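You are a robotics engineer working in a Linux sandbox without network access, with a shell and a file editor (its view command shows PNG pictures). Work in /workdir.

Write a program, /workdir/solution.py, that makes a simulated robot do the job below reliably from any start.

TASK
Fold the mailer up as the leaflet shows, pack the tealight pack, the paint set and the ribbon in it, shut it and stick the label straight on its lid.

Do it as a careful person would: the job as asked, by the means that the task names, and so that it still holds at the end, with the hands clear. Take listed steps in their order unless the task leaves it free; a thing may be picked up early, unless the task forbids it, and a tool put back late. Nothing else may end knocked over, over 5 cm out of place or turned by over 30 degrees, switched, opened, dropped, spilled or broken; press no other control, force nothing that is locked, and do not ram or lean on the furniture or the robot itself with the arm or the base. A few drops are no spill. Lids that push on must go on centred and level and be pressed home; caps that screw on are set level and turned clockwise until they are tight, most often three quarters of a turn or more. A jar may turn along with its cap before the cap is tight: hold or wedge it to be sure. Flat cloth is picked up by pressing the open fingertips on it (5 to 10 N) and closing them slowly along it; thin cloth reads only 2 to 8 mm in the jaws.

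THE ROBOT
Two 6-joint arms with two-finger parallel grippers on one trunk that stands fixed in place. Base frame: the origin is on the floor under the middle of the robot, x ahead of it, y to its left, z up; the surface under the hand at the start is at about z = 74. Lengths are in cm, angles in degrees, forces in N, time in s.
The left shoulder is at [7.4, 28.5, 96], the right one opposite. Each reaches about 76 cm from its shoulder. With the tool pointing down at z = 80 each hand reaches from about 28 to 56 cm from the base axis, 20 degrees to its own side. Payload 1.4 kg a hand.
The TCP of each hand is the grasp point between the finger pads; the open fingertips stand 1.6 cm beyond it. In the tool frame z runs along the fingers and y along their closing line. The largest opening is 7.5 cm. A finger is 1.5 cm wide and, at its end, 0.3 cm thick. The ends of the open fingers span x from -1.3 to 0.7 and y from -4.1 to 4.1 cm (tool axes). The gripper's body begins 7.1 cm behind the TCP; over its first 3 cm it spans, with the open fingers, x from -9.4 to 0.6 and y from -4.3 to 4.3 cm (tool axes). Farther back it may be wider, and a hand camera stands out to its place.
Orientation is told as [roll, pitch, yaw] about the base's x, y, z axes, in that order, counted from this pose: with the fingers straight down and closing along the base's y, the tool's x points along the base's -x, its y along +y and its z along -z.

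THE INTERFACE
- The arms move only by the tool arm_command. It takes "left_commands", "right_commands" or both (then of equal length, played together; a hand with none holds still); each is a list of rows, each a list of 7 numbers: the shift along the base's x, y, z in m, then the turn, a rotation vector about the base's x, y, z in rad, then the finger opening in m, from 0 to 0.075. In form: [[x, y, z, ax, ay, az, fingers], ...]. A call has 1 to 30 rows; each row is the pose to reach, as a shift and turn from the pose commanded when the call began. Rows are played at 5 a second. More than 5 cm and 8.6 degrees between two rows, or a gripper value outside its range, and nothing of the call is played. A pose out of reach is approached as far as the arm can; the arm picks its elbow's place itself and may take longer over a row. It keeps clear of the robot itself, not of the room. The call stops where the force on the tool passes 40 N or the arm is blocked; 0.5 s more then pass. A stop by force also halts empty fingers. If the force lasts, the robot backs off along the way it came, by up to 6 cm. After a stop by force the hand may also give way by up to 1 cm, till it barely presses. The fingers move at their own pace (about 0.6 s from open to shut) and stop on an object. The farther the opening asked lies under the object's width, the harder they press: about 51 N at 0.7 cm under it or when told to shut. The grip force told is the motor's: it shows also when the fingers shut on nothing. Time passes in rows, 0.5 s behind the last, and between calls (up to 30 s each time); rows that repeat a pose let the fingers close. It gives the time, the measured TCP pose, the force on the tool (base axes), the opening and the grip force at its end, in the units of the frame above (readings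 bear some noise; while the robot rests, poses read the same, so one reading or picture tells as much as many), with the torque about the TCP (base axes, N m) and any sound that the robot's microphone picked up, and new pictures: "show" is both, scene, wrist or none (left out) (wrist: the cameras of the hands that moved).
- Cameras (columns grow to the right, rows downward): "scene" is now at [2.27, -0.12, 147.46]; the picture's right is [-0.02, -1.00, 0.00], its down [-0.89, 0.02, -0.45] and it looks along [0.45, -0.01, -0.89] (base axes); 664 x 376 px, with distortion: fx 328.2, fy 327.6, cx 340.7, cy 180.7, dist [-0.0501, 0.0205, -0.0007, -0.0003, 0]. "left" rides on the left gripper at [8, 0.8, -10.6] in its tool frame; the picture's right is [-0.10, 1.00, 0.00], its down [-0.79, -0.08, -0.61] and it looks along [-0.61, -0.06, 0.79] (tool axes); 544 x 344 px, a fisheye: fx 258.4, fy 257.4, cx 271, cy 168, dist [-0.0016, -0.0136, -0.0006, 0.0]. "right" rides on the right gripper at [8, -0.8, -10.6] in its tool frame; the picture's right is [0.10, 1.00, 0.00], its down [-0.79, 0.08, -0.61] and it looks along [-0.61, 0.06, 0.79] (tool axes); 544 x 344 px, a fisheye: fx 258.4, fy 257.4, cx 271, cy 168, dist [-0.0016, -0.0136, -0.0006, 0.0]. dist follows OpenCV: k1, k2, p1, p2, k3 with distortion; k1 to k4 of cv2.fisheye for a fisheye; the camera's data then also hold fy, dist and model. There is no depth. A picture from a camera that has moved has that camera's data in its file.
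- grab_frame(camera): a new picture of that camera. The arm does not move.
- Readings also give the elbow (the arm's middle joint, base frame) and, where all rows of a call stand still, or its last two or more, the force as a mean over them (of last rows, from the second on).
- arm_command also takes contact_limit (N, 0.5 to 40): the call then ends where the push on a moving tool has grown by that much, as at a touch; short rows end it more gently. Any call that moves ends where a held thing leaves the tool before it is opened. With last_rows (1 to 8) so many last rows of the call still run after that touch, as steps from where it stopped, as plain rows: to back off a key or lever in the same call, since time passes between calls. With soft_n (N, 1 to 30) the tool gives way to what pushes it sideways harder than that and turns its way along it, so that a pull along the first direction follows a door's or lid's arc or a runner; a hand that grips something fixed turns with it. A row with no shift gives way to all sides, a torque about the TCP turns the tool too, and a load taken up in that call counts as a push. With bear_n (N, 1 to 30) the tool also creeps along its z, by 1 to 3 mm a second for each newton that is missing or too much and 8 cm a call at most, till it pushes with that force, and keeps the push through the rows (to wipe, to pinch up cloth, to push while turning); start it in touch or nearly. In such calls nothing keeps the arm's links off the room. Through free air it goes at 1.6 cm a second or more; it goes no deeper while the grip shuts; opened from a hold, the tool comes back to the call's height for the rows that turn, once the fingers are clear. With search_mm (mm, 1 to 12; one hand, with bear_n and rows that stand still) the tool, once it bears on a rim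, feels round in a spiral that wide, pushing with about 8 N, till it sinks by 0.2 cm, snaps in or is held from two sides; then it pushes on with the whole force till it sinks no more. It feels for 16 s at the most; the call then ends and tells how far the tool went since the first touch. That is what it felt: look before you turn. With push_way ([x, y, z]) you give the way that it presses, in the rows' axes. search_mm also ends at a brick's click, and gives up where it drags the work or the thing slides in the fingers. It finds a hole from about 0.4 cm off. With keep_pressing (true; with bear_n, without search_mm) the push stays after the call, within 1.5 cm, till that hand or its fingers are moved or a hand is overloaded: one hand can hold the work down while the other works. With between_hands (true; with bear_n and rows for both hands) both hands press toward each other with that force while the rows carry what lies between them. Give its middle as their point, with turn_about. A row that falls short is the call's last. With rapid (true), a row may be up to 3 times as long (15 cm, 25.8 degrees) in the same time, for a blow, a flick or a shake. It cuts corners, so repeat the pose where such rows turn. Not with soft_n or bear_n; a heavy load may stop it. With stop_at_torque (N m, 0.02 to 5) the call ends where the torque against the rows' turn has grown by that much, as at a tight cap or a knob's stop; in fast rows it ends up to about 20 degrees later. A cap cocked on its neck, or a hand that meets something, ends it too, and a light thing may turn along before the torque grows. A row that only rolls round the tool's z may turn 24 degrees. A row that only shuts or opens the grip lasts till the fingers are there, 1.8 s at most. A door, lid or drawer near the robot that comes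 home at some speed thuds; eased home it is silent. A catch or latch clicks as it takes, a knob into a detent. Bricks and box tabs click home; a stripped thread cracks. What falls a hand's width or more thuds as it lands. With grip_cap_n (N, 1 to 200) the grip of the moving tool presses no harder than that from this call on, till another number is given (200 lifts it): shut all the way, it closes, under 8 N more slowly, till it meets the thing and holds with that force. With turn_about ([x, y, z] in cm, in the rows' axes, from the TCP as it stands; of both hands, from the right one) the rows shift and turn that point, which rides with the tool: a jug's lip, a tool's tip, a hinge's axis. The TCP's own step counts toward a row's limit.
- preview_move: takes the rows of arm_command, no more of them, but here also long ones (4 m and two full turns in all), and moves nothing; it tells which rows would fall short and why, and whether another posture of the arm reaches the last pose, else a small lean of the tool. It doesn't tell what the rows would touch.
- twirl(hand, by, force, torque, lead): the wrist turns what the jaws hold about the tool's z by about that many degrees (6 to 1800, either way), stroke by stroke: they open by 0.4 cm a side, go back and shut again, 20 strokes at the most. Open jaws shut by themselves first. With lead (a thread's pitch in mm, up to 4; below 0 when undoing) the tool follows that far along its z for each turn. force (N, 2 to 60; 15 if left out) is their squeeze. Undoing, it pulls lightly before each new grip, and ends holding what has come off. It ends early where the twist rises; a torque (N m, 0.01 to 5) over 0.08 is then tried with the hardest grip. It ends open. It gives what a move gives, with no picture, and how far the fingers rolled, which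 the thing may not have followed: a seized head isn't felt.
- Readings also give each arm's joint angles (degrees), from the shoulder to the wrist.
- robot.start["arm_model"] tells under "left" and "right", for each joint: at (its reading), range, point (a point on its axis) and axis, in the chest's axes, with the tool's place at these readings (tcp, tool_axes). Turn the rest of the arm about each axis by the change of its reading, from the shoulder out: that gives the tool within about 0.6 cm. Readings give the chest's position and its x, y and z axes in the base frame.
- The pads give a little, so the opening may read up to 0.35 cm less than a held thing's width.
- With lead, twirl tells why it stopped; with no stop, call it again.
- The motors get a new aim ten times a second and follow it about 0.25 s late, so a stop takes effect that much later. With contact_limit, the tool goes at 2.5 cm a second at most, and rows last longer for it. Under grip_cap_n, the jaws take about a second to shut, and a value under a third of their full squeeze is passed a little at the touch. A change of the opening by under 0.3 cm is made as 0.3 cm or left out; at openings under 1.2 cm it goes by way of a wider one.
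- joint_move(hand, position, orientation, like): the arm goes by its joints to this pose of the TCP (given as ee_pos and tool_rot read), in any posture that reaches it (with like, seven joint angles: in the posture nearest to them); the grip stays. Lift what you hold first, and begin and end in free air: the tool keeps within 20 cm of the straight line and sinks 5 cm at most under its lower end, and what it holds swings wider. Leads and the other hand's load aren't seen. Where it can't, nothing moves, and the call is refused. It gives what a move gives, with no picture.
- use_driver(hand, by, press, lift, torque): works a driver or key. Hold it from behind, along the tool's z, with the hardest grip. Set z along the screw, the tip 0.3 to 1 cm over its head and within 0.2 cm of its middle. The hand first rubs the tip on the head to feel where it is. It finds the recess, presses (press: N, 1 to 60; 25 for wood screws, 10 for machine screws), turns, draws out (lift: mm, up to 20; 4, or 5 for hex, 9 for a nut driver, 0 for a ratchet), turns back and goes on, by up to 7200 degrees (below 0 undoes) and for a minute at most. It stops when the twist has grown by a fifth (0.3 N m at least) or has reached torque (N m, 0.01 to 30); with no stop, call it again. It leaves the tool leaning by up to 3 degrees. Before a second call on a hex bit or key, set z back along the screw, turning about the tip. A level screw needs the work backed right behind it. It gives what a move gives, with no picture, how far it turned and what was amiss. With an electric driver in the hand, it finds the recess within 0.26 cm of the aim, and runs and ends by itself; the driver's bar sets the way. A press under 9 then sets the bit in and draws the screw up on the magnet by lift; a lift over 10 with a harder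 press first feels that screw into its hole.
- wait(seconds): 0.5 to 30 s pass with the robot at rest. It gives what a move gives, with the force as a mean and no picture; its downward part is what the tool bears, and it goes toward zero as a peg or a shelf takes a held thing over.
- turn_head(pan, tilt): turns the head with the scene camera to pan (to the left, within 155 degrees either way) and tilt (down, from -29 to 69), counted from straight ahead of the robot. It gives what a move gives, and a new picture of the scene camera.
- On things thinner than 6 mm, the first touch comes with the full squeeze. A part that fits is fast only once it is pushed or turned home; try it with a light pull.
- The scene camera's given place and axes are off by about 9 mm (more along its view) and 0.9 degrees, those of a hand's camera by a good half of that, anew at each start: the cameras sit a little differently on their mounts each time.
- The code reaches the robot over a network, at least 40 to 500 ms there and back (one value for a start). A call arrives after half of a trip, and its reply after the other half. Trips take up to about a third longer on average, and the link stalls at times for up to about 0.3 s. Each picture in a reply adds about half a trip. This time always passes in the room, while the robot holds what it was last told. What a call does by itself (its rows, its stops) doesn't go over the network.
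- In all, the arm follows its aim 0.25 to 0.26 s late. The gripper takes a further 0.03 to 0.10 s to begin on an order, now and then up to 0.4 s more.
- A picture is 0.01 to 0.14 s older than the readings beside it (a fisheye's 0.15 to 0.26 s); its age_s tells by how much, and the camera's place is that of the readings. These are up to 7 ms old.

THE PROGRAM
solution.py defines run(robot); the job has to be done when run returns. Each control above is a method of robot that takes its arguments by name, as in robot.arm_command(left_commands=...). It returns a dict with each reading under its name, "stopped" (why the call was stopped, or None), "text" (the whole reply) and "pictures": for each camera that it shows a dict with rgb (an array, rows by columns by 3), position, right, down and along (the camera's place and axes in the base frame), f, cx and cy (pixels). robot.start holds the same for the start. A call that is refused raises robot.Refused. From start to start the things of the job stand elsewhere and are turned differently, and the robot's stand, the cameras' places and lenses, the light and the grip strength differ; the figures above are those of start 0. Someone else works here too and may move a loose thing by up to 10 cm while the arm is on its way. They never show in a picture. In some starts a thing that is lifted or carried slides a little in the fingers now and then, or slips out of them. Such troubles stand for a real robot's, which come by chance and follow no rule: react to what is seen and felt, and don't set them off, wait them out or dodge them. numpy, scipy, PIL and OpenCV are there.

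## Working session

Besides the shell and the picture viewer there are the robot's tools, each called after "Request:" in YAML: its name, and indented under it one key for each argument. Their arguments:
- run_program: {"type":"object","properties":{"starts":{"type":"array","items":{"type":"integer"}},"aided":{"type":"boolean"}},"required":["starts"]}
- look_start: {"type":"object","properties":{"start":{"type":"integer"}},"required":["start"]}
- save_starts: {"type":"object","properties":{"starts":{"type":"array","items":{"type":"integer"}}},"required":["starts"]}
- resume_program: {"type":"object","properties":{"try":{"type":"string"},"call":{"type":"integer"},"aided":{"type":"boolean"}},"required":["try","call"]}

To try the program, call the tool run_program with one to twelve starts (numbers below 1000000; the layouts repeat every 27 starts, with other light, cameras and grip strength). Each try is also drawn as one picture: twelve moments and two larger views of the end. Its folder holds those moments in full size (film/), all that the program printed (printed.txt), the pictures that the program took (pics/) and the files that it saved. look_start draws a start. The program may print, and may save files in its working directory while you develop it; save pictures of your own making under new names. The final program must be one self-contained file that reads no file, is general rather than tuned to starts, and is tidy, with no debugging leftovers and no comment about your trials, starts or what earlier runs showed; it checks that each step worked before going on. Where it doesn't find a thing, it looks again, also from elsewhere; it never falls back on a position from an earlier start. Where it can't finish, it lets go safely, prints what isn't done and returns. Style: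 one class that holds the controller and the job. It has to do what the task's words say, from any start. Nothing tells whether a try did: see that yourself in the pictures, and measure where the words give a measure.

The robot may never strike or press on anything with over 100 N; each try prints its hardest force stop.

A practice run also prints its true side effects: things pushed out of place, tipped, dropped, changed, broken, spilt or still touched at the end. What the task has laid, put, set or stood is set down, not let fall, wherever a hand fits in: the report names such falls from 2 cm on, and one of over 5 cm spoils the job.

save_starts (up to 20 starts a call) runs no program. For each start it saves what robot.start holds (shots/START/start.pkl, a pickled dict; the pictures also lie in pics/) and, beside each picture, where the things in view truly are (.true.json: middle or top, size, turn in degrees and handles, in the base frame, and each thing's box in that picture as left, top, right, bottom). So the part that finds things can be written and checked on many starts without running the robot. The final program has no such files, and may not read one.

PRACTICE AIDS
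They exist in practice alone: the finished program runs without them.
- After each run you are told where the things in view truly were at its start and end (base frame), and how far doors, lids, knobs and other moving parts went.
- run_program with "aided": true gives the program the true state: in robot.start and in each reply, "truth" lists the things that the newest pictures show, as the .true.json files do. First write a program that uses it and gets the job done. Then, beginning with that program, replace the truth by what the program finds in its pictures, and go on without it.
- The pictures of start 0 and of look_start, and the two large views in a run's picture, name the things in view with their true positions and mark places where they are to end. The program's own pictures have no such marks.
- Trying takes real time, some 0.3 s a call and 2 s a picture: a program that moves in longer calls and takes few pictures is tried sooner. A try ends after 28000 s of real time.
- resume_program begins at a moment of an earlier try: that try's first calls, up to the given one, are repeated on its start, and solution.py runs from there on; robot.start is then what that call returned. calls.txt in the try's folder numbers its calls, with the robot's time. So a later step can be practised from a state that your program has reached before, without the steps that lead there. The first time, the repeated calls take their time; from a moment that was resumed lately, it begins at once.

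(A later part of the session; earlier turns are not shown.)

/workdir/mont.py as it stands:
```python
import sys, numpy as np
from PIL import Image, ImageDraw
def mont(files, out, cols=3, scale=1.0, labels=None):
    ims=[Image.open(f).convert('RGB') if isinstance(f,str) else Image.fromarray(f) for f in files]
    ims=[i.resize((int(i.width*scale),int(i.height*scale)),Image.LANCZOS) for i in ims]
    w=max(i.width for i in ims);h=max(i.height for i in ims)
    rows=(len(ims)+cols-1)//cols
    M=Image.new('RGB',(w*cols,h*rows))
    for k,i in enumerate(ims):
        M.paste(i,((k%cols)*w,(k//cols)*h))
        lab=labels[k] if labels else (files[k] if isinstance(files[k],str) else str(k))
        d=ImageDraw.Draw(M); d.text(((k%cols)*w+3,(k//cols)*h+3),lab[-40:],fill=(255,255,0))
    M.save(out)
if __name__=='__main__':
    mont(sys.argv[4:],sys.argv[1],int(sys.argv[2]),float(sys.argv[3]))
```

```bash
cd /workdir && cut -c1-170 runs/115_start80/log.txt | grep -v 'bend_tuck\|stand_by' | head -150
```

```text
resumed /workdir/runs/110_start80/ck_lw.pkl
== lw call 542 t=556 cpu=1 [39.51 -6.16 -0.27] rfe=90 ri=91 rt=89 ro=90 F=89 li=88 lt=92 rbe=90 lbe=90 lo=90 B=91 L=-14 lfe=90
[544] choose_place:809   | d[-0.0,0.1,-0] L[-9.9,48.3,22.0]F[1,0,1]g7.5/0 R[-9.4,-36.0,21.9]F[-1,0,0]g7.5/0
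    place [40. -6.  0.]
[548] fold_wing:1482   | d[-0.0,0.1,-0] L[-3.1,28.1,17.2]F[1,0,1]g0.0/44 R[-2.9,-28.2,16.9]F[0,0,-1]g0.0/42
[550] fold_wing:1483   | d[-0.0,0.1,-0] R[-7.4,-1.9,9.3]F[1,0,0]g5.0/0
    fit 2 moved [0.05 0.18 0.21] err [0.07 0.1  0.28] {'lid': -15} 170 0
[553] fold_wing:1484  F=90 B=90 | d[0.0,-0.0,-0] R[-5.7,-1.9,3.5]F[-1,0,1]g0.2/57
[555] fold_wing:1487   | d[0.0,-0.0,-0] R[-5.7,-2.0,3.4]F[-3,1,12]g0.2/57
[558] fold_wing:1489  lw=2 | d[-0.1,-0.0,-0] L[11.0,11.4,11.0]F[-1,1,-1]g2.0/0
[560] fold_wing:1491  lw=13 | d[-0.1,-0.0,-0] L[6.8,12.1,12.1]F[3,0,0]g3.0/0
    miss -1.03
[562] fold_wing:1491  lw=26 | d[-0.1,-0.0,-0] L[6.4,11.7,12.7]F[3,1,-1]g5.0/0
    miss -0.84
[564] fold_wing:1491  lw=32 | d[-0.2,-0.0,0] L[7.1,11.0,13.1]F[1,5,-1]g6.5/0
    miss 0.22
[566] fold_wing:1491  lw=37 | d[0.0,-0.3,-1] L[7.6,9.8,13.3]F[1,6,0]g6.2/0
[568] fold_wing:1491   | d[0.0,-0.3,-1] L[7.7,9.8,13.3]F[1,6,-1]g6.2/0
[570] fold_wing:1491   | d[0.0,-0.4,-2] L[7.8,9.6,13.4]F[0,6,-1]g6.2/0
    miss 0.45
[572] fold_wing:1491  lw=21 L=4 | d[0.1,-0.5,-2] L[8.5,7.9,13.6]F[1,6,0]g4.8/0
    miss -0.42
[574] fold_wing:1493  lw=18 | d[0.1,-0.6,-2] L[6.7,6.9,12.7]F[1,4,2]g0.0/40
[576] fold_wing:1496   | d[-0.3,-0.2,1] L[6.4,15.2,12.2]F[1,-1,0]g6.0/0
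[578] fold_wing:1497  L=-1 | d[-0.3,-0.2,0] R[-7.2,-2.0,9.5]F[0,0,-1]g5.0/0
[580] fold_wing:1498   | d[-0.3,-0.2,0] L[-3.0,27.9,17.1]F[1,-1,0]g0.0/44 R[-2.9,-28.2,16.9]F[0,-1,0]g0.0/44
    fit 2 moved [-0.25 -0.3   0.73] err [ 0.04 -0.1   0.53] {'lid': -3} 243 41
    is_bent left_wing False
[584] choose_place:809  T=-1 | d[-0.0,0.1,-1] L[-9.1,48.3,21.9]F[-2,0,-1]g7.5/0 R[-9.8,-35.6,21.8]F[0,0,0]g7.5/0
    fit 2 moved [0.   0.01 0.01] err [ 0.04 -0.09  0.54] {} 240 42
    place [40. -6.  0.]
[588] fold_wing:1482   | d[-0.0,0.1,-1] L[-2.6,28.2,17.2]F[1,0,0]g0.0/44 R[-3.4,-28.2,16.9]F[0,1,0]g0.0/44
[590] fold_wing:1483   | d[-0.0,0.1,-1] R[-7.4,-1.9,9.3]F[0,0,0]g5.0/0
    fit 2 moved [0.11 0.2  1.19] err [0.14 0.12 1.73] {'lid': -2} 179 38
[593] fold_wing:1484   | d[-0.0,-0.0,-0] R[-5.7,-2.0,3.5]F[-2,-1,1]g0.2/56
[595] fold_wing:1487   | d[-0.0,-0.0,-0] R[-5.8,-2.1,3.4]F[-1,0,13]g0.2/57
    fit 2 moved [0.1  0.05 0.56] err [0.15 0.07 0.57] {} 175 41
[598] fold_wing:1489   | d[-0.1,-0.1,-1] L[9.9,11.2,11.8]F[-1,0,0]g2.0/0
[600] fold_wing:1491  lw=28 | d[-0.1,-0.1,-1] L[5.2,12.3,11.7]F[3,0,-1]g3.0/0
    miss -1.29
[602] fold_wing:1491  lw=42 | d[-0.1,-0.1,-1] L[5.3,12.0,11.9]F[2,2,0]g5.0/0
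    miss -0.49
[604] fold_wing:1491  lw=72 | d[-0.1,-0.1,-1] L[5.1,10.7,12.1]F[0,2,-1]g6.5/0
    miss -0.27
[606] fold_wing:1491  lw=103 L=-4 | d[-0.1,-0.1,-1] L[5.2,8.4,12.6]F[-2,2,0]g6.5/0
    miss -0.53
[608] fold_wing:1491  lw=126 L=-8 | d[-0.0,-0.1,-1] L[5.7,6.7,12.8]F[-2,2,0]g4.8/0
    miss -0.75
[610] fold_wing:1493  lw=172 L=5 | d[-0.0,-0.2,-1] L[5.1,6.3,12.2]F[-1,4,5]g0.5/57
[612] fold_wing:1496  lw=91 | d[-0.0,-0.2,-1] L[6.4,15.1,12.2]F[1,-1,-1]g6.0/0
[614] fold_wing:1497  L=-1 | d[-0.0,-0.2,-1] R[-7.1,-2.0,9.4]F[0,0,0]g5.0/0
[616] fold_wing:1498   | d[-0.0,-0.2,-1] L[-1.9,28.1,17.1]F[0,0,-1]g0.0/44 R[-4.2,-27.9,17.0]F[-1,0,-1]g0.0/40
    fit 2 moved [ 0.02 -0.29 -0.9 ] err [ 0.07 -0.12  0.25] {'lid': -3} 259 0
    is_bent left_wing True
== tuck call 618 t=621 cpu=3 [39.67 -6.3   1.61] rfe=90 ri=91 rt=89 ro=90 F=90 li=88 lt=92 rbe=90 lbe=90 lw=91 lo=90 B=90 lfe=90
[620] choose_place:809   | d[-0.1,0.1,-0] L[-8.6,48.5,22.0]F[-1,0,-1]g7.5/0 R[-10.6,-35.5,21.9]F[-2,2,0]g7.5/0
    place [40. -6.  0.]
[624] fold_tuck:1543   | d[-0.1,0.1,-0] L[-2.1,28.2,17.1]F[2,0,0]g0.0/40 R[-3.7,-28.1,17.0]F[0,0,-1]g0.0/42
[626] fold_tuck:1546   | d[-0.1,0.1,-0] R[6.0,-18.3,10.9]F[-1,1,0]g7.0/0
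    fit 2 moved [ 0.   -0.03  0.14] err [ 0.07 -0.12  0.3 ] {'lid': -3} 253 0
[629] fold_tuck:1547  L=4 | d[0.0,0.0,-0] R[5.3,-7.2,10.8]F[1,-1,-1]g0.2/57
[631] fold_tuck:1548   | d[0.1,0.0,-0] R[5.2,-7.3,10.7]F[2,-1,6]g0.2/57
[662] fold_tuck:1553  L=0 | d[-0.1,0.1,1] R[5.1,-7.3,10.5]F[1,0,0]g5.0/0
[664] fold_tuck:1554   | d[-0.1,0.1,1] R[5.3,-16.1,11.1]F[-2,2,1]g5.0/0
== rw call 664 t=666 cpu=5 [39.92 -6.4   0.94] rfe=90 ri=91 rt=88 ro=90 F=90 li=88 lt=92 rbe=90 lbe=90 lw=91 lo=90 B=91 lfe=90 T=80
[666] choose_place:809   | d[-0.1,0.1,1] L[-9.3,48.5,22.0]F[1,0,1]g7.4/0 R[-10.4,-35.5,21.9]F[1,-1,1]g7.4/0
    place [40. -6.  0.]
[670] fold_wing:1482   | d[-0.3,0.2,-0] L[-1.9,28.1,17.1]F[1,0,0]g0.0/39 R[-4.1,-28.0,17.0]F[1,0,0]g0.0/44
[672] fold_wing:1483   | d[0.0,-0.7,-1] L[-7.6,1.9,9.4]F[-1,1,1]g5.0/0
    fit 2 moved [ 0.03 -0.79 -1.74] err [-0.01 -0.05 -0.49] {'lid': -3} 144 0
[675] fold_wing:1484   | d[-0.3,-0.1,-0] L[-5.7,2.1,3.6]F[-2,1,1]g0.2/57
[677] fold_wing:1487   | d[-0.3,-0.1,-0] L[-5.9,2.2,3.3]F[0,0,11]g0.2/57
[680] fold_wing:1489   | d[-0.1,0.2,0] R[10.0,-11.2,11.7]F[2,-1,-1]g2.0/0
[682] fold_wing:1491  rw=20 | d[-0.1,0.2,0] R[5.4,-12.0,11.7]F[3,-2,-1]g3.0/0
    miss -1.30
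[684] fold_wing:1491  rw=28 | d[-0.2,0.2,0] R[5.4,-11.8,11.9]F[3,-3,-2]g5.0/0
    miss -0.56
[686] fold_wing:1491  rw=37 | d[-0.2,0.2,-0] R[6.1,-11.0,12.6]F[1,-3,0]g6.4/0
    miss 0.26
[688] fold_wing:1491  rw=28 | d[-0.1,0.3,1] R[7.0,-9.6,13.0]F[2,-5,1]g6.4/0
    miss 0.35
[690] fold_wing:1491  rw=22 L=11 | d[-0.1,0.4,1] R[7.2,-7.3,13.2]F[1,-2,0]g4.8/0
    miss -1.04
[692] fold_wing:1493  rw=19 L=8 | d[-0.1,0.4,1] R[5.6,-6.5,12.0]F[-1,0,1]g0.0/40
[694] fold_wing:1496  rw=17 | d[-0.6,-0.0,-2] R[6.4,-15.1,12.2]F[-1,1,0]g6.1/0
[696] fold_wing:1497  T=78 | d[-0.5,-0.0,-1] L[-7.5,2.2,9.2]F[0,-1,-1]g5.0/0
[698] fold_wing:1498   | d[-0.5,-0.0,-1] L[-3.1,28.1,17.0]F[1,-1,0]g0.0/44 R[-2.8,-28.0,17.0]F[1,0,-1]g0.0/44
    fit 2 moved [-0.43 -0.16 -1.5 ] err [ 0.05 -0.12 -0.18] {'lid': 0} 251 16
    is_bent right_wing False
[702] choose_place:809  L=2 | d[-0.0,0.1,0] L[-11.1,49.2,21.9]F[0,0,0]g7.5/0 R[-8.3,-34.6,22.1]F[0,0,-1]g7.5/0
    fit 2 moved [ 0.    0.01 -0.03] err [ 0.05 -0.11 -0.21] {} 249 18
    place [40. -6.  0.]
[706] fold_wing:1482   | d[-0.1,0.1,0] L[-3.8,28.0,17.1]F[1,0,0]g0.0/44 R[-2.1,-28.2,17.0]F[1,-1,1]g0.0/44
[708] fold_wing:1483  T=80 | d[0.0,-0.1,-0] L[-7.6,2.0,9.3]F[-1,1,0]g5.0/0
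    fit 2 moved [ 0.1  -0.14 -0.84] err [ 0.05 -0.05 -0.48] {'lid': -1} 129 19
[711] fold_wing:1484   | d[-0.3,0.2,-0] L[-5.8,1.9,3.7]F[-2,2,1]g0.2/57
[713] fold_wing:1487   | d[-0.3,0.1,-0] L[-5.9,2.1,3.5]F[-2,0,12]g0.2/57
    fit 2 moved [-0.29 -0.05 -0.4 ] err [ 0.05 -0.1  -0.31] {} 172 18
[716] fold_wing:1489   | d[-0.1,0.1,0] R[9.8,-11.2,11.7]F[1,-1,0]g2.0/0
[718] fold_wing:1491  rw=26 | d[-0.1,0.1,0] R[5.2,-12.2,11.6]F[2,0,0]g3.0/0
    miss -1.30
[720] fold_wing:1491  rw=33 | d[-0.1,0.1,0] R[5.2,-11.9,11.8]F[2,-2,-1]g5.0/0
    miss -0.60
[722] fold_wing:1491  rw=62 | d[-0.2,0.1,-0] R[5.4,-10.8,12.2]F[-2,-2,-1]g6.5/0
    miss -0.08
[724] fold_wing:1491  rw=60 | d[-0.2,0.1,-0] R[6.4,-9.4,12.9]F[0,-4,0]g6.2/0
    miss 0.27
[726] fold_wing:1491  rw=34 L=9 | d[0.0,0.6,2] R[7.3,-8.0,12.9]F[0,-5,1]g4.8/0
    miss -0.64
[728] fold_wing:1493  L=7 | d[0.0,0.6,2] R[5.6,-6.6,11.9]F[-1,0,-1]g0.0/44
[730] fold_wing:1496   | d[-0.5,0.3,-1] R[6.4,-15.1,12.1]F[-1,1,0]g6.0/0
[732] fold_wing:1497   | d[-0.3,0.3,-0] L[-7.6,2.2,9.2]F[0,1,-1]g5.0/0
[734] fold_wing:1498   | d[-0.3,0.3,-0] L[-4.7,27.9,17.0]F[1,0,0]g0.0/44 R[-1.3,-28.1,17.0]F[0,-1,-1]g0.0/44
    fit 2 moved [-0.16  0.14 -0.68] err [ 0.09 -0.16 -0.42] {'lid': 0} 242 15
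    is_bent right_wing False
TROUBLE ['fold_flap:1161'] RuntimeError("it doesn't stay bent")
[739] let_go:1723   | d[-0.1,0.2,0] L[-4.8,27.7,17.0]F[2,-1,0]g0.0/44 R[-0.8,-28.2,17.0]F[0,-1,0]g0.0/43
[741] let_go:1731   | d[-0.1,0.2,0] L[-5.0,27.8,17.1]F[2,1,0]g2.4/0
[743] let_go:1735  L=3 | d[-0.1,0.2,0] L[-7.5,31.3,24.8]F[0,-1,-1]g2.4/0
[745] let_go:1731   | d[-0.1,0.2,0] R[-0.7,-28.3,17.1]F[-1,0,0]g2.3/0
[747] let_go:1735   | d[-0.1,0.2,0] R[-2.8,-32.2,24.8]F[-1,2,0]g2.3/0
[749] let_go:1738   | d[-0.1,0.2,0] L[-12.4,48.8,22.0]F[-1,-2,-1]g7.5/0
[752] let_go:1738   | d[-0.1,0.2,0] R[-6.8,-35.0,21.9]F[-1,0,1]g7.5/0
    relocated [39.07 -7.62 -3.79] {'right_wing': 32, 'lid': 0}
[756] choose_place:809   | d[-0.1,0.1,1] L[-12.3,49.0,22.0]F[0,-1,0]g7.5/0 R[-6.7,-35.0,22.0]F[-1,2,-1]g7.5/0
    place [40. -6.  0.]
[760] fold_wing:1482   | d[-0.1,0.2,1] L[-4.7,27.9,17.2]F[2,0,0]g0.0/43 R[-1.1,-28.4,16.9]F[1,-1,0]g0.0/42
[762] fold_wing:1483   | d[0.0,-0.0,0] L[-7.5,1.8,9.5]F[0,2,0]g5.0/0
    fit 2 moved [ 0.12 -0.24 -0.72] err [ 0.1  -0.2  -0.75] {'lid': 0} 166 0
[765] fold_wing:1484   | d[-0.3,0.2,-0] L[-5.7,1.9,3.7]F[-1,1,-1]g0.2/57
[767] fold_wing:1487   | d[-0.3,0.2,-0] L[-5.9,2.1,3.5]F[-1,1,10]g0.2/57
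[770] fold_wing:1489   | d[-0.1,0.2,0] R[9.7,-11.3,11.9]F[2,0,0]g2.0/0
[772] fold_wing:1491  rw=39 | d[-0.1,0.2,0] R[4.6,-12.1,11.4]F[0,1,0]g3.0/0
    miss -1.75
[774] fold_wing:1491  rw=52 | d[-0.1,0.2,0] R[4.5,-11.7,11.7]F[2,-1,0]g5.0/0
    miss -1.12
[776] fold_wing:1491  rw=69 | d[-0.1,0.2,0] R[5.2,-10.5,12.4]F[-1,-1,0]g6.5/0
    miss -0.38
[778] fold_wing:1491  rw=96 L=1 | d[-0.1,0.2,0] R[5.5,-8.7,12.7]F[-2,-2,0]g6.2/0
    miss -0.28
[780] fold_wing:1491  rw=124 L=-5 | d[-0.1,0.2,0] R[5.5,-6.8,12.7]F[-2,-1,1]g4.8/1
    miss -0.67
[782] fold_wing:1493  rw=172 L=6 | d[0.0,0.2,1] R[5.0,-6.6,12.6]F[-3,-4,4]g0.5/57
[784] fold_wing:1496  rw=93 | d[0.0,0.2,1] R[6.4,-15.1,12.1]F[-1,1,0]g6.0/0
[786] fold_wing:1497   | d[-0.1,0.2,1] L[-7.6,2.2,9.3]F[0,1,0]g5.0/0
[788] fold_wing:1498   | d[-0.1,0.2,1] L[-5.4,27.6,17.2]F[1,0,1]g0.0/42 R[-0.4,-28.2,17.0]F[1,-1,0]g0.0/44
    fit 2 moved [0.03 0.09 0.04] err [ 0.08 -0.12 -0.69] {'lid': -3} 268 0
    is_bent right_wing True
== shut call 790 t=785 cpu=13 [38.98 -7.8  -5.05] rfe=90 ri=91 rt=88 ro=90 F=90 li=88 lt=92 rbe=90 lbe=90 lw=91 lo=90 B=89 L=6 lfe=90 T=80 rw=93
[792] lid_angle:637   | d[-0.1,0.1,1] L[-5.4,27.7,17.2]F[1,0,0]g0.0/41
```

```bash
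cd /workdir && ls runs/110_start80 | grep -v 'snap_\|ck_'; ls *.py | head -50; for d in runs/110_start{56,63,64,80}; do echo $d; grep 'fold_wing\|is_bent.*wing' $d/log.txt | grep 'w=\|is_bent' | sed -e 's/fold_wing:[0-9]* //' -e 's/| d\[[^]]*\]//' | cut -c1-90; done; grep -n 'shut call' runs/115_start80/log.txt
```

```text
calls.txt
film
film.png
log.txt
pics
printed.txt
solution.py
cal1.py
cal2.py
cal3.py
cal4.py
core.py
cs.py
cs2.py
cs3.py
dev.py
dry.py
dry2.py
e1.py
ed.py
exp.py
exp_close.py
exp_ear.py
exp_label.py
exp_left.py
exp_lid.py
exp_pack.py
exp_pv.py
exp_roll.py
exp_side.py
exp_tuck.py
fit0.py
ft.py
geo.py
geo2.py
hook.py
job.py
kin.py
lay.py
loc_test.py
mont.py
off.py
opt.py
pvfit.py
sn.py
snaps.py
solution.py
sweep.py
t1.py
t10.py
t11.py
t12.py
t13.py
t14.py
t15.py
t16.py
t17.py
runs/110_start56
[554]  lw=-6 B=90  L[10.4,13.4,12.2]F[0,5,1]g2.0/0
[556]  lw=31  L[5.3,13.0,12.1]F[2,2,1]g3.0/0
[558]  lw=57  L[4.5,11.8,12.1]F[0,1,1]g5.0/0
[560]  lw=26  L[3.8,9.7,12.4]F[-1,0,0]g6.5/0
[566]  lw=6 L=6 T=-4  L[5.4,6.3,13.1]F[-2,4,4]g0.2/54
[568]  lw=19  L[5.3,14.9,11.6]F[1,0,-1]g6.5/0
    is_bent left_wing False
[592]  lw=42  L[4.3,12.4,11.2]F[2,-1,0]g3.0/0
[594]  lw=57  L[4.1,11.9,11.4]F[2,2,-1]g5.0/0
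[596]  lw=79  L[4.5,10.2,12.4]F[-1,2,0]g6.4/0
[598]  lw=100  L[4.7,8.2,12.7]F[0,1,1]g6.5/0
[600]  lw=118 L=-6  L[5.6,6.9,13.0]F[-2,4,1]g4.8/1
[602]  lw=172 L=6  L[5.2,6.7,12.8]F[-2,5,4]g0.4/54
[604]  lw=93  L[5.4,15.0,11.8]F[2,-1,0]g6.6/0
    is_bent left_wing True
[678]  rw=16  R[5.1,-12.1,11.8]F[4,1,0]g3.0/0
[680]  rw=27  R[5.0,-11.9,12.0]F[4,-1,-1]g5.0/0
[682]  rw=57  R[5.0,-11.0,11.9]F[1,-3,-1]g6.5/0
[684]  rw=102  R[4.6,-8.7,11.9]F[-1,-2,0]g6.2/0
[686]  rw=126 L=-4  R[4.7,-6.8,12.1]F[-2,-1,0]g4.8/0
[688]  rw=172 L=4  R[4.7,-6.6,12.0]F[-3,-2,3]g0.5/54
[690]  rw=91  R[5.2,-14.9,11.6]F[-1,1,0]g6.5/0
    is_bent right_wing True
runs/110_start63
[596]  lw=3 B=90  L[10.4,12.1,12.2]F[0,2,1]g2.0/0
[598]  lw=27  L[5.3,12.2,11.8]F[2,0,0]g3.0/0
[600]  lw=34  L[5.4,12.1,12.0]F[3,2,0]g5.0/0
[602]  lw=71  L[5.2,10.7,12.0]F[-1,4,0]g6.5/0
[604]  lw=103 L=-4  L[4.9,8.5,12.0]F[-2,2,0]g6.2/0
[606]  lw=127 L=-7  L[5.5,6.8,12.4]F[-2,2,0]g4.8/1
[608]  lw=172 L=6  L[5.1,6.6,12.3]F[-1,5,3]g0.5/54
[610]  lw=93  L[6.0,14.9,12.1]F[0,1,0]g6.5/0
    is_bent left_wing True
[680]  rw=21  tilt2 R[5.0,-12.2,11.9]F[2,0,0]g3.0/0
[682]  rw=30  tilt2 R[5.1,-12.1,12.1]F[3,-1,0]g5.0/0
[684]  rw=63  R[4.8,-10.9,11.9]F[-1,-3,0]g6.4/0
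[686]  rw=101 L=0  R[4.3,-8.5,11.9]F[-2,-1,1]g6.5/0
[688]  rw=125 L=-3  R[4.8,-6.8,12.2]F[-2,-2,0]g4.8/0
[690]  rw=172 L=4  R[4.9,-6.7,12.1]F[-2,-6,4]g0.5/54
[692]  rw=94  R[5.3,-14.9,11.6]F[-1,0,0]g6.5/0
    is_bent right_wing True
runs/110_start64
[618]  lw=-7  L[10.6,13.0,12.2]F[0,4,3]g2.0/0
[620]  lw=36  L[5.1,12.5,12.4]F[2,0,1]g3.0/0
[622]  lw=58  L[4.3,11.5,12.4]F[2,1,0]g5.0/0
[624]  lw=36  L[3.6,9.3,12.4]F[-1,1,0]g6.5/0
[630]  lw=6 L=6 T=-1  L[5.4,5.9,13.2]F[0,3,3]g0.2/57
[632]  lw=21  L[5.3,14.5,12.2]F[0,0,-1]g6.6/0
    is_bent left_wing False
[656]  lw=48  L[4.1,11.9,11.9]F[1,0,-1]g3.0/0
[658]  F=91 lw=60  L[4.0,11.5,12.0]F[2,0,-1]g5.0/0
[660]  lw=83  L[4.1,9.8,12.3]F[-1,3,0]g6.5/0
[662]  lw=102 L=-4  L[4.4,7.8,12.6]F[-1,2,0]g6.2/0
[664]  lw=110 L=-7  L[5.4,6.9,12.7]F[0,4,0]g4.8/0
[666]  lw=172 L=6  L[5.7,6.9,12.9]F[-2,7,4]g0.3/57
[668]  lw=95  L[5.3,14.6,12.2]F[0,0,-1]g6.5/0
    is_bent left_wing True
[736]  rw=2  R[9.5,-11.4,12.4]F[2,-2,0]g2.0/0
[738]  rw=22  R[5.3,-12.4,12.0]F[3,0,0]g3.0/0
[740]  rw=37  R[5.2,-12.1,12.1]F[2,-1,0]g5.0/0
[742]  rw=72  R[4.7,-10.7,11.9]F[0,-3,0]g6.5/0
[744]  rw=102  R[4.4,-8.5,11.9]F[-3,0,0]g6.2/0
[746]  rw=124 L=-3  R[4.8,-6.6,12.2]F[-2,-1,1]g4.8/1
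[748]  rw=172 L=5  R[5.1,-6.3,12.2]F[-2,0,3]g0.5/57
[750]  rw=93  R[5.3,-15.0,11.5]F[-1,1,0]g6.5/0
    is_bent right_wing True
runs/110_start80
[558]  lw=-5  L[10.5,13.4,12.1]F[-1,7,2]g2.0/0
[560]  lw=30  L[5.4,13.2,12.2]F[2,2,2]g3.0/0
[562]  lw=59  L[4.3,11.7,12.0]F[2,1,1]g5.0/0
[564]  lw=29  L[3.6,9.7,12.2]F[-1,0,0]g6.5/0
[570]  lw=6 L=6 T=-2  L[5.4,6.3,13.0]F[-1,4,3]g0.2/57
[572]  lw=19  L[5.3,15.0,11.7]F[1,-1,-1]g6.5/0
    is_bent left_wing False
[596]  lw=40  L[4.4,12.3,11.4]F[0,-1,0]g2.9/0
[598]  lw=57  L[4.2,11.8,11.5]F[2,1,-1]g5.0/0
[600]  lw=82  L[4.2,10.2,11.8]F[-1,2,-1]g6.5/0
[602]  lw=105 L=-4  L[4.4,8.2,12.3]F[-2,2,0]g6.2/0
[604]  lw=123 L=-6 rt=88  L[5.2,6.7,12.6]F[-2,2,0]g4.8/0
[606]  lw=172 L=6  L[5.1,6.6,12.5]F[-2,5,3]g0.5/57
[608]  lw=73  L[5.3,15.0,11.7]F[2,0,0]g6.6/0
    is_bent left_wing True
[678]  rw=22  R[4.8,-12.1,11.7]F[4,0,0]g3.0/0
[680]  rw=33  R[4.8,-11.9,11.7]F[4,-2,-1]g5.0/0
[682]  rw=67  R[4.7,-10.6,11.9]F[1,-2,0]g6.5/0
[684]  rw=101  R[4.5,-8.5,12.1]F[-1,-2,0]g6.5/0
[686]  rw=126 L=-4  R[4.9,-6.6,12.3]F[-2,-1,0]g4.8/0
[688]  rw=172 L=5  R[4.8,-6.5,12.2]F[-3,-4,4]g0.5/57
[690]  rw=93  R[5.4,-15.0,11.7]F[-2,1,0]g6.5/0
    is_bent right_wing True
163:== shut call 790 t=785 cpu=13 [38.98 -7.8  -5.05] rfe=90 ri=91 rt=88 ro=90 F=90 li=88 lt=92 rbe=90 lbe=90 lw=91 lo=90 B=89 L=6 lfe=90 T=80 rw=93
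```

```bash
cd /workdir && sed -n '/== shut call/,$p' runs/115_start80/log.txt | cut -c1-170 | head -60
```

```text
== shut call 790 t=785 cpu=13 [38.98 -7.8  -5.05] rfe=90 ri=91 rt=88 ro=90 F=90 li=88 lt=92 rbe=90 lbe=90 lw=91 lo=90 B=89 L=6 lfe=90 T=80 rw=93
[792] lid_angle:637   | d[-0.1,0.1,1] L[-5.4,27.7,17.2]F[1,0,0]g0.0/41
    lid_angle 90
[796] shut_lid:1585  L=2 | d[-0.1,0.1,1] L[-7.9,4.5,12.6]F[0,-1,1]g5.0/0
    fit 2 moved [ 0.51 -0.36  1.98] err [ 0.62 -0.47  1.18] {} 57 52
    fit 12 moved [ 8.57 -1.56  1.54] err [ 8.68 -1.67  0.75] {} 104 18
[800] shut_lid:1585  L=-3 | d[-8.4,1.8,-3] L[-8.1,4.6,12.4]F[-1,1,0]g5.0/0
    fit 2 moved [ 1.38 -0.46 -2.2 ] err [ 9.76 -2.24  0.31] {} 74 13
[803] shut_lid:1585  T=76 | d[-8.9,2.5,-5] L[-8.1,4.8,12.3]F[-2,1,0]g5.0/0
    fit 2 moved [ 1.07 -0.08 -3.39] err [ 9.93 -2.62  1.56] {} 78 11
[806] shut_lid:1586  L=-9 | d[-8.6,2.5,-6] L[-8.6,2.0,2.9]F[0,0,1]g7.5/0
[808] shut_lid:1588  T=63 L=-1 | d[-0.7,2.9,7] L[-7.0,7.0,16.0]F[0,0,0]g7.5/0
[810] lid_angle:637   | d[-0.7,2.9,7] L[-15.6,27.7,17.2]F[1,0,1]g0.0/44
    fit 2 moved [-0.35  2.96  8.56] err [0.38 0.04 2.01] {} 121 60
    lid_angle 90
== label call 812 t=807 cpu=16 [49.68 -6.94 -0.63] rfe=90 ri=91 rt=88 ro=90 F=90 li=88 lt=92 rbe=90 lbe=90 lw=91 lo=90 B=89 lfe=90 T=63 rw=92
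[814] seek:780   | d[-0.4,-0.0,-2] L[-20.4,48.6,21.9]F[0,-1,0]g7.5/0
[817] seek:792   | d[-0.4,-0.0,-2] L[-2.1,33.5,17.6]F[-3,1,-1]g7.5/0
[820] go:1600   | d[-0.4,-0.0,-2] L[-4.6,38.4,12.3]F[0,1,-2]g2.4/0
[823] go:1600   | d[-0.4,-0.0,-2] L[-1.5,36.6,7.7]F[-1,1,0]g2.4/0
[831] go:1600   | d[-0.4,-0.0,-2] L[1.2,36.5,7.8]F[-1,1,1]g2.4/0
[839] peel_label:1624   | d[-0.4,-0.0,-2] L[1.2,36.5,8.0]F[0,1,0]g0.0/57
[841] go:1600   | d[-0.4,-0.0,-2] L[1.6,36.4,8.5]F[1,0,-2]g0.0/57
[843] go:1600   | d[-0.4,-0.0,-2] L[1.9,36.5,8.8]F[-1,0,-2]g0.0/57
[845] go:1600   | d[-0.4,-0.0,-2] L[1.9,36.1,9.5]F[0,0,-1]g0.0/57
[847] go:1600   | d[-0.4,-0.0,-2] L[1.9,35.7,10.2]F[-1,0,0]g0.0/57
[849] go:1600   | d[-0.4,-0.0,-2] L[-1.8,30.5,19.6]F[1,1,-1]g0.0/56
[851] label_slip:1682   | d[-0.4,-0.0,-2] L[-7.7,16.8,22.3]F[-1,0,1]g0.0/57
    slip [ 0.63 -0.21  0.63] [(array([-0.54, -2.89, -2.39]), -89.0, 98)]
    fit 2 moved [-0.01 -0.22 -2.33] err [ 0.37 -0.18 -0.32] {} 100 56
    fit 12 moved [ 0.01 -0.24 -2.21] err [ 0.39 -0.21 -0.2 ] {} 112 56
TROUBLE ['stick_label:1656', 'locate:598'] RuntimeError("the mailer doesn't look as it should")
[863] let_go:1723   | d[-0.4,-0.0,-2] L[-8.0,16.9,22.2]F[1,1,0]g0.0/57 R[-13.2,-29.3,17.3]F[1,1,0]g0.0/43
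[865] let_go:1731   | d[-0.4,-0.0,-2] R[-13.2,-29.4,17.4]F[0,0,0]g2.4/0
[867] let_go:1735   | d[-0.4,-0.0,-2] R[-15.5,-33.1,25.2]F[-1,1,-1]g2.4/0
[869] let_go:1738   | d[-0.4,-0.0,-2] L[-20.1,48.6,22.2]F[1,0,0]g0.0/57
[872] let_go:1738   | d[-0.4,-0.0,-2] R[-19.3,-35.3,21.9]F[0,-1,0]g0.0/42
    relocated [49.68 -6.94 -0.63] {}
[876] label_slip:1682   | d[-0.4,-0.0,-2] L[-7.9,17.0,22.0]F[-1,1,0]g0.0/57
    slip [ 0.43 -0.18  2.3 ] [(array([-0.44, -2.86, -2.27]), -89.0, 98)]
    fit 2 moved [ 0.01 -0.23 -2.56] err [ 0.39 -0.19 -0.55] {} 115 56
[882] stick_label:1657   | d[-0.4,0.2,1] L[-3.3,9.2,16.5]F[1,0,0]g0.0/56
    fit 2 moved [-0.01  0.1   1.94] err [ 0.38 -0.09  1.4 ] {} 102 59
    fit 12 moved [10.99 -1.12  1.15] err [11.38 -1.31  0.6 ] {} 103 70
TROUBLE ['stick_label:1657', 'approach:982', 'locate:598'] RuntimeError("the mailer doesn't look as it should")
[887] let_go:1723   | d[-0.4,0.2,1] L[-3.4,9.2,16.5]F[0,-1,0]g0.0/57 R[-18.0,-35.3,21.6]F[0,0,1]g0.0/41
[889] let_go:1731   | d[-0.4,0.2,1] R[-18.0,-35.3,21.5]F[0,0,0]g2.4/0
[891] let_go:1738   | d[-0.4,0.2,1] L[-22.5,47.8,22.2]F[0,0,-1]g0.0/57
[894] let_go:1738   | d[-0.4,0.2,1] R[-17.7,-35.9,21.9]F[-2,1,-2]g0.0/40
    relocated [49.69 -7.16 -3.2 ] {}
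[898] label_slip:1682  lw=78 | d[-0.4,0.2,1] L[-8.7,16.8,22.0]F[-1,0,0]g0.0/56
    slip [ 0.43 -0.67  1.35] [(array([-0.37, -3.37, -2.24]), -89.0, 98)]
    fit 2 moved [0.07 0.01 0.18] err [ 0.47 -0.18 -0.37] {} 105 60
    fit 12 moved [0.   0.03 0.35] err [ 0.39 -0.16 -0.2 ] {} 109 60
TROUBLE ['stick_label:1656', 'locate:598'] RuntimeError("the mailer doesn't look as it should")
[910] let_go:1723   | d[-0.4,0.2,1] L[-8.7,16.8,22.0]F[0,0,0]g0.0/57 R[-18.1,-35.3,21.7]F[-1,0,0]g0.0/40
[912] let_go:1731   | d[-0.4,0.2,1] R[-18.1,-35.3,21.7]F[0,0,0]g2.4/0
[914] let_go:1738   | d[-0.4,0.2,1] L[-22.3,47.9,22.2]F[0,-1,0]g0.0/56
[917] let_go:1738   | d[-0.4,0.2,1] R[-17.6,-35.9,21.9]F[-2,2,0]g0.0/41
    relocated [49.69 -7.16 -3.2 ] {}
```

```bash
cd /workdir && sed -n 1,300p src/3_sight.py
```

```text
    # ---------------------------------------------------------------- cameras

    @staticmethod
    def project(camera, points):
        x, y, z = np.moveaxis((np.asarray(points, float) - camera.position) @ camera.axes, -1, 0)
        k = camera.dist
        if camera.fisheye:
            radius = np.hypot(x, y) + 1e-12
            angle = np.minimum(np.arctan2(radius, z), 1.6)
            t = angle * angle
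            scale = angle * (1 + t * (k[0] + t * (k[1] + t * (k[2] + t * k[3])))) / radius
            a, b = x * scale, y * scale
        else:
            a, b = x / np.maximum(z, 1e-3), y / np.maximum(z, 1e-3)
            t = np.minimum(a * a + b * b, 2.5)
            scale = 1 + t * (k[0] + t * (k[1] + t * k[4]))
            a, b = (a * scale + 2 * k[2] * a * b + k[3] * (t + 2 * a * a),
                    b * scale + k[2] * (t + 2 * b * b) + 2 * k[3] * a * b)
        return np.stack([a, b], -1) * camera.focal + camera.centre

    @staticmethod
    def shifted(camera, error):
        return SimpleNamespace(**{**vars(camera), "position": camera.position + error[:3],
                                  "axes": turn(error[3:]) @ camera.axes})

    def hand_camera(self, arm, camera, error):
        tip, rot = self.true_pose(arm, camera.q, error)
        return tip + rot @ (camera.mount[0] + error[12:15]), rot @ turn(error[15:18]) @ camera.mount[1]

    def look(self, name="scene"):
        """A new picture of that camera with the place where the camera truly is."""
        shot = self.robot.grab_frame(camera=name)["pictures"][name]
        axes = Rotation.from_matrix(np.array([shot["right"], shot["down"], shot["along"]]).T).as_matrix()
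        camera = SimpleNamespace(
            rgb=shot["rgb"], position=np.array(shot["position"]), axes=axes, dist=shot["dist"],
            fisheye=shot["model"] == "fisheye", focal=np.array([shot["f"], shot["fy"]]),
            centre=np.array([shot["cx"], shot["cy"]]))
        if name == "scene":
            return self.shifted(camera, self.scene_error)
        arm = self.arms[name]
        camera.q = self.read_joints(name)
        tcp, rot = self.fk(arm, camera.q)[:2]
        camera.mount = rot.T @ (camera.position - tcp) - TIP, rot.T @ axes
        camera.position, camera.axes = self.hand_camera(arm, camera, arm.error)
        return camera

    @staticmethod
    def sample(image, pixels):
        return map_coordinates(np.asarray(image, np.float32), [pixels[..., 1], pixels[..., 0]], order=1)

    @staticmethod
    def channels(camera):
        return np.moveaxis(cv2.GaussianBlur(camera.rgb.astype(np.float32), (0, 0), 0.7) + 4, -1, 0)

    def card_colours(self, camera):
        """Masks of the pink card and the wood, and a picture that is bright on the card."""
        red, green, blue = self.channels(camera)
        tint, lit = np.log(red * blue / green ** 2), red + green + blue > 150
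        return (np.float32(lit & (tint > 0.18) & (tint < 0.9)), np.float32(lit & (tint < 0.05) & (red > 1.2 * blue)),
                red + blue - 2 * green)

    def free_mask(self, camera):
        """The pixels that show the bare table or the card."""
        red, green, blue = self.channels(camera)
        warmth = np.log(red / blue)
        return ((warmth > np.percentile(warmth[self.card_colours(camera)[1] > 0], 70) - 0.26)
                | (red * blue > 1.08 * green ** 2) & (red > 1.15 * green))

    # ---------------------------------------------------------------- seeing the mailer

    def rims(self, angles, eye):
        """Points round each panel, on the face that is seen from eye, in the mailer's frame."""
        rims = []
        for name, rim in RIMS.items():
            points = self.folded(name, np.vstack([[*rim[0], 1], np.c_[rim, np.zeros(len(rim))]]), angles)
            normal = points[0] - points[1]
            rims.append(points[1:] + normal * np.sign((eye - points[1]) @ normal) * CARD / 2)
        return np.vstack(rims)

    @staticmethod
    def per_panel(points):
        return np.split(points, np.cumsum([len(rim) for rim in RIMS.values()])[:-1])

    def silhouette(self, pixels, shape):
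        mask = np.zeros(shape[:2], np.float32)
        for polygon in self.per_panel(np.round(np.clip(pixels, -2000, 2000) * 8).astype(np.int32)):
            cv2.fillPoly(mask, [polygon], 1, shift=3)
        return mask

    def outline(self, pixels, shape):
        """Which of the rims' pixels lie on the mailer's outline, and the way out of it at each."""
        mask = self.silhouette(pixels, shape)
        across = np.vstack([np.roll(rim, -1, 0) - np.roll(rim, 1, 0) for rim in self.per_panel(pixels)])
        across = across[:, ::-1] * [1, -1] / (np.linalg.norm(across, axis=1)[:, None] + 1e-9)
        outward = self.sample(mask, pixels - 3 * across) - self.sample(mask, pixels + 3 * across)
        index = np.nonzero((abs(outward) > 0.9) & (pixels > 5).all(1) & (pixels < np.array(shape[1::-1]) - 5).all(1))[0]
        return index, across[index] * np.sign(outward[index])[:, None]

    def fit_outline(self, camera, draw, guesses, spread):
        """Fits the numbers x for which draw(x), the rims' pixels, follow the card's edges in the picture."""
        pink, wood, bright = self.card_colours(camera)
        index, across = self.outline(draw(np.zeros(len(spread))), pink.shape)
        score = pink - wood

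        def overlap(x):
            pixels = draw(x)[index]
            return sum(gap / abs(gap) * self.sample(score, pixels - gap * across).sum() for gap in (-7, -3, 3, 7))

        x = max(guesses, key=overlap)
        for span in (12, 8, 5, 3, 3):
            pixels = draw(x)
            index, across = self.outline(pixels, pink.shape)
            lines = pixels[index, None] + np.arange(-span - 3, span + 3.01, 0.25)[:, None] * across[:, None]
            profile = self.sample(bright, lines)
            drop = (profile[:, :-6] - profile[:, 6:])[:, 9:-9]
            edge, each = drop.argmax(1) + 12, np.arange(len(lines))
            good = ((self.sample(pink, lines[each, edge - 10]) > 0.9) & (drop.max(1) > 8)
                    & (self.sample(wood, lines[each, edge + 12]) > 0.5))
            if good.sum() < 20:
                return None
            seen = lines[each, edge][good]

            def misses(more):
                return np.r_[((draw(x + more)[index[good]] - seen) * across[good]).sum(1), (x + more) / spread]

            fit = least_squares(misses, np.zeros(len(x)), loss="soft_l1", f_scale=0.5, ftol=1e-3)
            x = fit.x = x + fit.x
        fit.matched = (abs(fit.fun[:good.sum()]) < 1.2).sum()
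        fit.wrong = ((self.sample(wood, pixels[index] - 4 * across) > 0.9)
                     | (self.sample(pink, pixels[index] + 4 * across) > 0.9)).sum()
        return fit

    def fit_mailer(self, camera, loose, reach):
        """Fits the mailer's place, within reach of where it was, and the angles of the loose creases."""
        eye = self.local(camera.position)
        rims = self.rims(self.angles, eye)

        def angles(x):
            return {**self.angles, **{name: self.angles.get(name, 0) + more for name, more in zip(loose, x[3:])}}

        def draw(x):
            return self.project(camera, self.at(self.rims(angles(x), eye) if x[3:].any() else rims, self.box + x[:3]))

        shifts = np.arange(-reach, reach + 0.1, 1.0)
        fit = self.fit_outline(camera, draw, [np.r_[x, y, yaw, np.zeros(len(loose))] for x in shifts for y in shifts
                                              for yaw in np.arange(-reach, reach + 0.1, 2) * 3],
                               np.r_[5, 5, 15, [6] * len(loose)])
        if fit:
            fit.box, fit.angles = self.box + fit.x[:3], angles(fit.x)
        return fit

    def locate(self, *loose):
        """Looks where the mailer is now and how far the loose creases are bent; gives how far it had moved."""
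        for reach in (2, 12):
            fit = self.fit_mailer(self.look(), loose, reach)
            if fit and fit.matched > max(20, 2 * fit.wrong):
                self.box, self.angles = fit.box, fit.angles
                return np.linalg.norm(fit.x[:3] / [1, 1, 4])
        raise RuntimeError("the mailer doesn't look as it should")

    def relocate(self, creases):
        """Finds the mailer again when it isn't known how far these creases are bent."""
        camera = self.look()
        if self.angles.get("front", 0) > 60 and self.angles.get("right_inner", 0) < 85:
            self.angles["front"] = 60
        for name in [*creases, *creases[:-1]]:
            known, fits = self.angles, []
            for angle in (known.get(name, 0), -10, 15, 40, 65, 90):
                self.angles = {**known, name: angle}
                fits.append(self.fit_mailer(camera, [name], 4))
            best = max(filter(None, fits), key=lambda fit: fit.matched - 2 * fit.wrong, default=None)
            self.box, self.angles = (best.box, best.angles) if best else (self.box, known)

    def cut_edges(self, camera):
        """A picture that is bright on the pale, upturned edges of the card."""
        red, green, _ = self.channels(camera)
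        thin = cv2.morphologyEx(np.log(green / red), cv2.MORPH_TOPHAT, np.ones((5, 5)))
        on_card = cv2.morphologyEx(self.card_colours(camera)[0], cv2.MORPH_CLOSE, np.ones((5, 5)))
        return cv2.GaussianBlur(thin * on_card, (0, 0), 0.8)

    def is_bent(self, name):
        """Tells whether an ear or a wing stands at a right angle: by its outline or, over the card, by its cut edge."""
        camera, index = self.look(), list(RIMS).index(name)
        (pink, wood, _), edges = self.card_colours(camera), self.cut_edges(camera)

        def evidence(angle):
            points = self.rims({**self.angles, name: angle}, self.local(camera.position))
            pixels = self.project(camera, self.at(points, self.box))
            if "front" not in name:
                return (self.silhouette(pixels, pink.shape) * (pink - wood)).sum() / 1000
            upper = (abs(RIMS[name][:, 1]) > 10.4) & (self.per_panel(points)[index][:, 2] > 4)
            return self.sample(edges, self.per_panel(pixels)[index][upper]).mean()

        return max(map(evidence, range(-40, 66, 7))) < max(map(evidence, range(79, 111, 7))) + 0.008

    def lid_angle(self):
        """How far the lid is down, as the left hand's camera sees it from the side; 90 when it is shut."""
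        self.stand_by("left")
        self.locate()
        camera = self.look("left")
        card = 2 * self.card_colours(camera)[0] - 1

        def evidence(lid):
            rims = self.rims({**self.angles, "lid": lid, "tuck": 79 if lid < 65 else 105}, self.local(camera.position))
            return (self.silhouette(self.project(camera, self.at(rims, self.box)), card.shape) * card).sum()

        self.angles["lid"] = max(range(-15, 91, 5), key=lambda lid: evidence(lid) + 120 * (lid == 90))
        return self.angles["lid"]

    def plan_view(self, camera, image, height, size=0.5):
        """The image as seen from above on a level at this height over the table, and each cell's x and y."""
        x, y = np.meshgrid(np.arange(-10, 110, size), np.arange(-75, 75, size), indexing="ij")
        return self.sample(image, self.project(camera, np.stack([x, y, np.full_like(x, TABLE + height)], -1))), x, y

    def find_blank(self, camera):
        plan, x, y = self.plan_view(camera, self.card_colours(camera)[0], CARD)
        best = 0.75, None
        for yaw in range(-180, 180, 3):
            shape = self.silhouette((FLAT @ turn([0, 0, yaw])[:2, :2].T * 2 + 64)[:, ::-1], (129, 129))
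            _, score, _, (column, row) = cv2.minMaxLoc(cv2.matchTemplate(plan, shape, cv2.TM_CCOEFF_NORMED))
            if score > best[0]:
                best = score, np.array([x[row + 64, 0], y[0, column + 64], yaw])
        return best[1]

    # ---------------------------------------------------------------- seeing the other things

    def thing_mask(self, camera, name):
        """The pixels in that thing's colour; of the tealight pack, only the orange parts stand out."""
        red, green, blue = self.channels(camera)
        if name == "tealight pack":
            return np.uint8((blue < 0.55 * green) & (red > 1.15 * green) & (red < 1.9 * green))
        light = np.median(green[self.card_colours(camera)[1] > 0])
        mask = np.uint8({"paint set": (green > 1.1 * red) & (green > 1.04 * blue) & (green > 25),
                         "ribbon": (red > 1.75 * green) & (red > 50),
                         "label": (blue > 0.8 * red) & (green > 0.87 * red) & (green > 0.85 * light)}[name])
        mask = cv2.morphologyEx(mask, cv2.MORPH_CLOSE, np.ones((3, 3)))
        for contour in cv2.findContours(mask, cv2.RETR_EXTERNAL, cv2.CHAIN_APPROX_NONE)[0]:
            cv2.fillPoly(mask, [cv2.convexHull(contour) if name == "ribbon" else contour], 1)
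        return mask

    @staticmethod
    def corners(name, margin=0.0):
        """That thing's lower and upper ring of corners about its middle."""
        ring = np.array([[1, 1], [-1, 1], [-1, -1], [1, -1]])
        if name == "ribbon":
            ring = np.array([[cos(angle), sin(angle)] for angle in range(0, 360, 15)])
        return np.array([np.c_[ring, np.full(len(ring), z)] for z in (-1, 1)]) * (np.array(SIZES[name]) / 2 + margin)

    def fit_thing(self, camera, name, mask, centre, rot, ways, guesses=()):
        """Shifts and turns a thing by amounts of the given ways till it covers the mask; a full match scores 1."""
        axes = facing((centre - camera.position) / np.linalg.norm(centre - camera.position), rot @ [0.6, 0.7, 0.1])
        depth, cells = (centre - camera.position) @ axes[:, 2], np.moveaxis(np.mgrid[-100:100, -100:100], 0, -1) / 10
        seen = self.sample(mask, self.project(camera, centre + cells[..., ::-1] @ axes[:, :2].T))
        rings = np.array([self.corners(name), self.corners(name, 0.7)])

        def pose(amounts):
            return centre + amounts @ ways[:, :3], turn(amounts @ ways[:, 3:]) @ rot

        def mismatch(amounts):
            middle, spin = pose(amounts)
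            points = (rings @ spin.T + middle - camera.position) @ axes
            thing, around = np.int32((points[..., :2] / points[..., 2:] * depth * 10 + 100) * 16)
            drawn = np.zeros(seen.shape, np.float32)
            cv2.fillConvexPoly(drawn, cv2.convexHull(np.vstack(around)), -1, shift=4)
            cv2.fillConvexPoly(drawn, cv2.convexHull(np.vstack(thing)), 1, shift=4)
            if name == "tealight pack":
                cv2.fillConvexPoly(drawn, thing[1], -1, shift=4)
            return 1e-3 * amounts @ amounts - (drawn * seen).sum() / max((drawn > 0).sum(), 1)

        amounts = min([np.zeros(len(ways)), *guesses], key=mismatch)
        for size in (1, 0.4):
            simplex = amounts + np.vstack([np.zeros(len(ways)), np.eye(len(ways)) * size])
            fit = minimize(mismatch, amounts, method="Nelder-Mead", options=dict(initial_simplex=simplex, xatol=0.03))
            amounts = fit.x
        return SimpleNamespace(centre=pose(amounts)[0], rot=pose(amounts)[1], score=-fit.fun)

    def fit_tealight_top(self, camera, height):
        """Patches of the tealight pack's size that are paler or darker than all round them; a full match scores 1."""
        red, _, blue = self.channels(camera)
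        size, fits = np.array(SIZES["tealight pack"]), []
        plan, x, y = self.plan_view(camera, np.log(blue ** 3 / red ** 2), height + size[2] / 2, 0.2)
        plan = cv2.GaussianBlur(cv2.morphologyEx(plan, cv2.MORPH_CLOSE, np.ones((3, 3))), (0, 0), 1)
        for level in np.arange(2.4, 5.6, 0.025):
            for contour in cv2.findContours(np.uint8(plan > level), cv2.RETR_LIST, cv2.CHAIN_APPROX_SIMPLE)[0]:
                if 500 < cv2.contourArea(contour) < 1100:
                    (column, row), sides, angle = cv2.minAreaRect(contour)
                    scale = (np.sort(sides)[::-1] + 1) / 5 / size[:2]
                    hull, area = (cv2.contourArea(part) / np.prod(sides) for part in (cv2.convexHull(contour), contour))
                    fits.append(SimpleNamespace(
                        centre=np.array([x[0, 0] + row / 5, y[0, 0] + column / 5, TABLE + height]),
                        rot=turn([0, 0, 90 * (sides[0] > sides[1]) - angle]),
                        score=np.minimum(scale, 1 / scale).prod() * hull * area ** 0.5))
        return fits

    def plausible(self, camera, name, fit):
        """The tealight pack has a pale, printed top or an orange bottom; a label off the lid has a dark feeder."""
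        red, green, blue = self.channels(camera)
        grid = np.mgrid[-3:3.1:0.25, -1.5:1.6:0.25, 1:2].reshape(3, -1).T * [1, 1, SIZES[name][2] / 2]
        top, behind = (self.project(camera, points + fit.centre) for points in (grid @ fit.rot.T, grid / 2 + [6, 0, 0]))
        dark, light = np.percentile(self.sample(green, top), [3, 70])
```

```bash
cd /workdir && cat t10.py; ls runs/115_start80 | grep 'snap_7[89]\|snap_81'; python3 t10.py 3 3 115_start80:789 115_start80:793 115_start80:811
```

```text
import pickle,glob,sys,numpy as np,cv2
from mont import mont
import job as J
def crop(f,r=70):
    d=pickle.load(open(f,'rb')); c=d['camera']; p=J.Job.project(c,J.Job.at([1,0,4],d['box'])).astype(int)
    im=np.pad(c.rgb,((100,100),(100,100),(0,0)))[p[1]+100-60:p[1]+100+55,p[0]+100-95:p[0]+100+95]
    return np.ascontiguousarray(im)
if __name__=='__main__':
    F=[f for a in sys.argv[3:] for f in sorted(glob.glob('runs/'+a.replace(':','/snap_')+'*scene.pkl'))]
    mont([crop(f) for f in F],'view/a.png',int(sys.argv[2]),float(sys.argv[1]),[f[5:-10].replace('/snap','').replace('start','') for f in F])
snap_789_fold_flap_scene.pkl
snap_790_is_bent_scene.pkl
snap_793_lid_angle_scene.pkl
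snap_794_lid_angle_left.pkl
snap_797_shut_lid_scene.pkl
snap_798_shut_lid_scene.pkl
snap_811_lid_angle_scene.pkl
snap_812_lid_angle_left.pkl
snap_815_seek_scene.pkl
snap_818_seek_left.pkl
```

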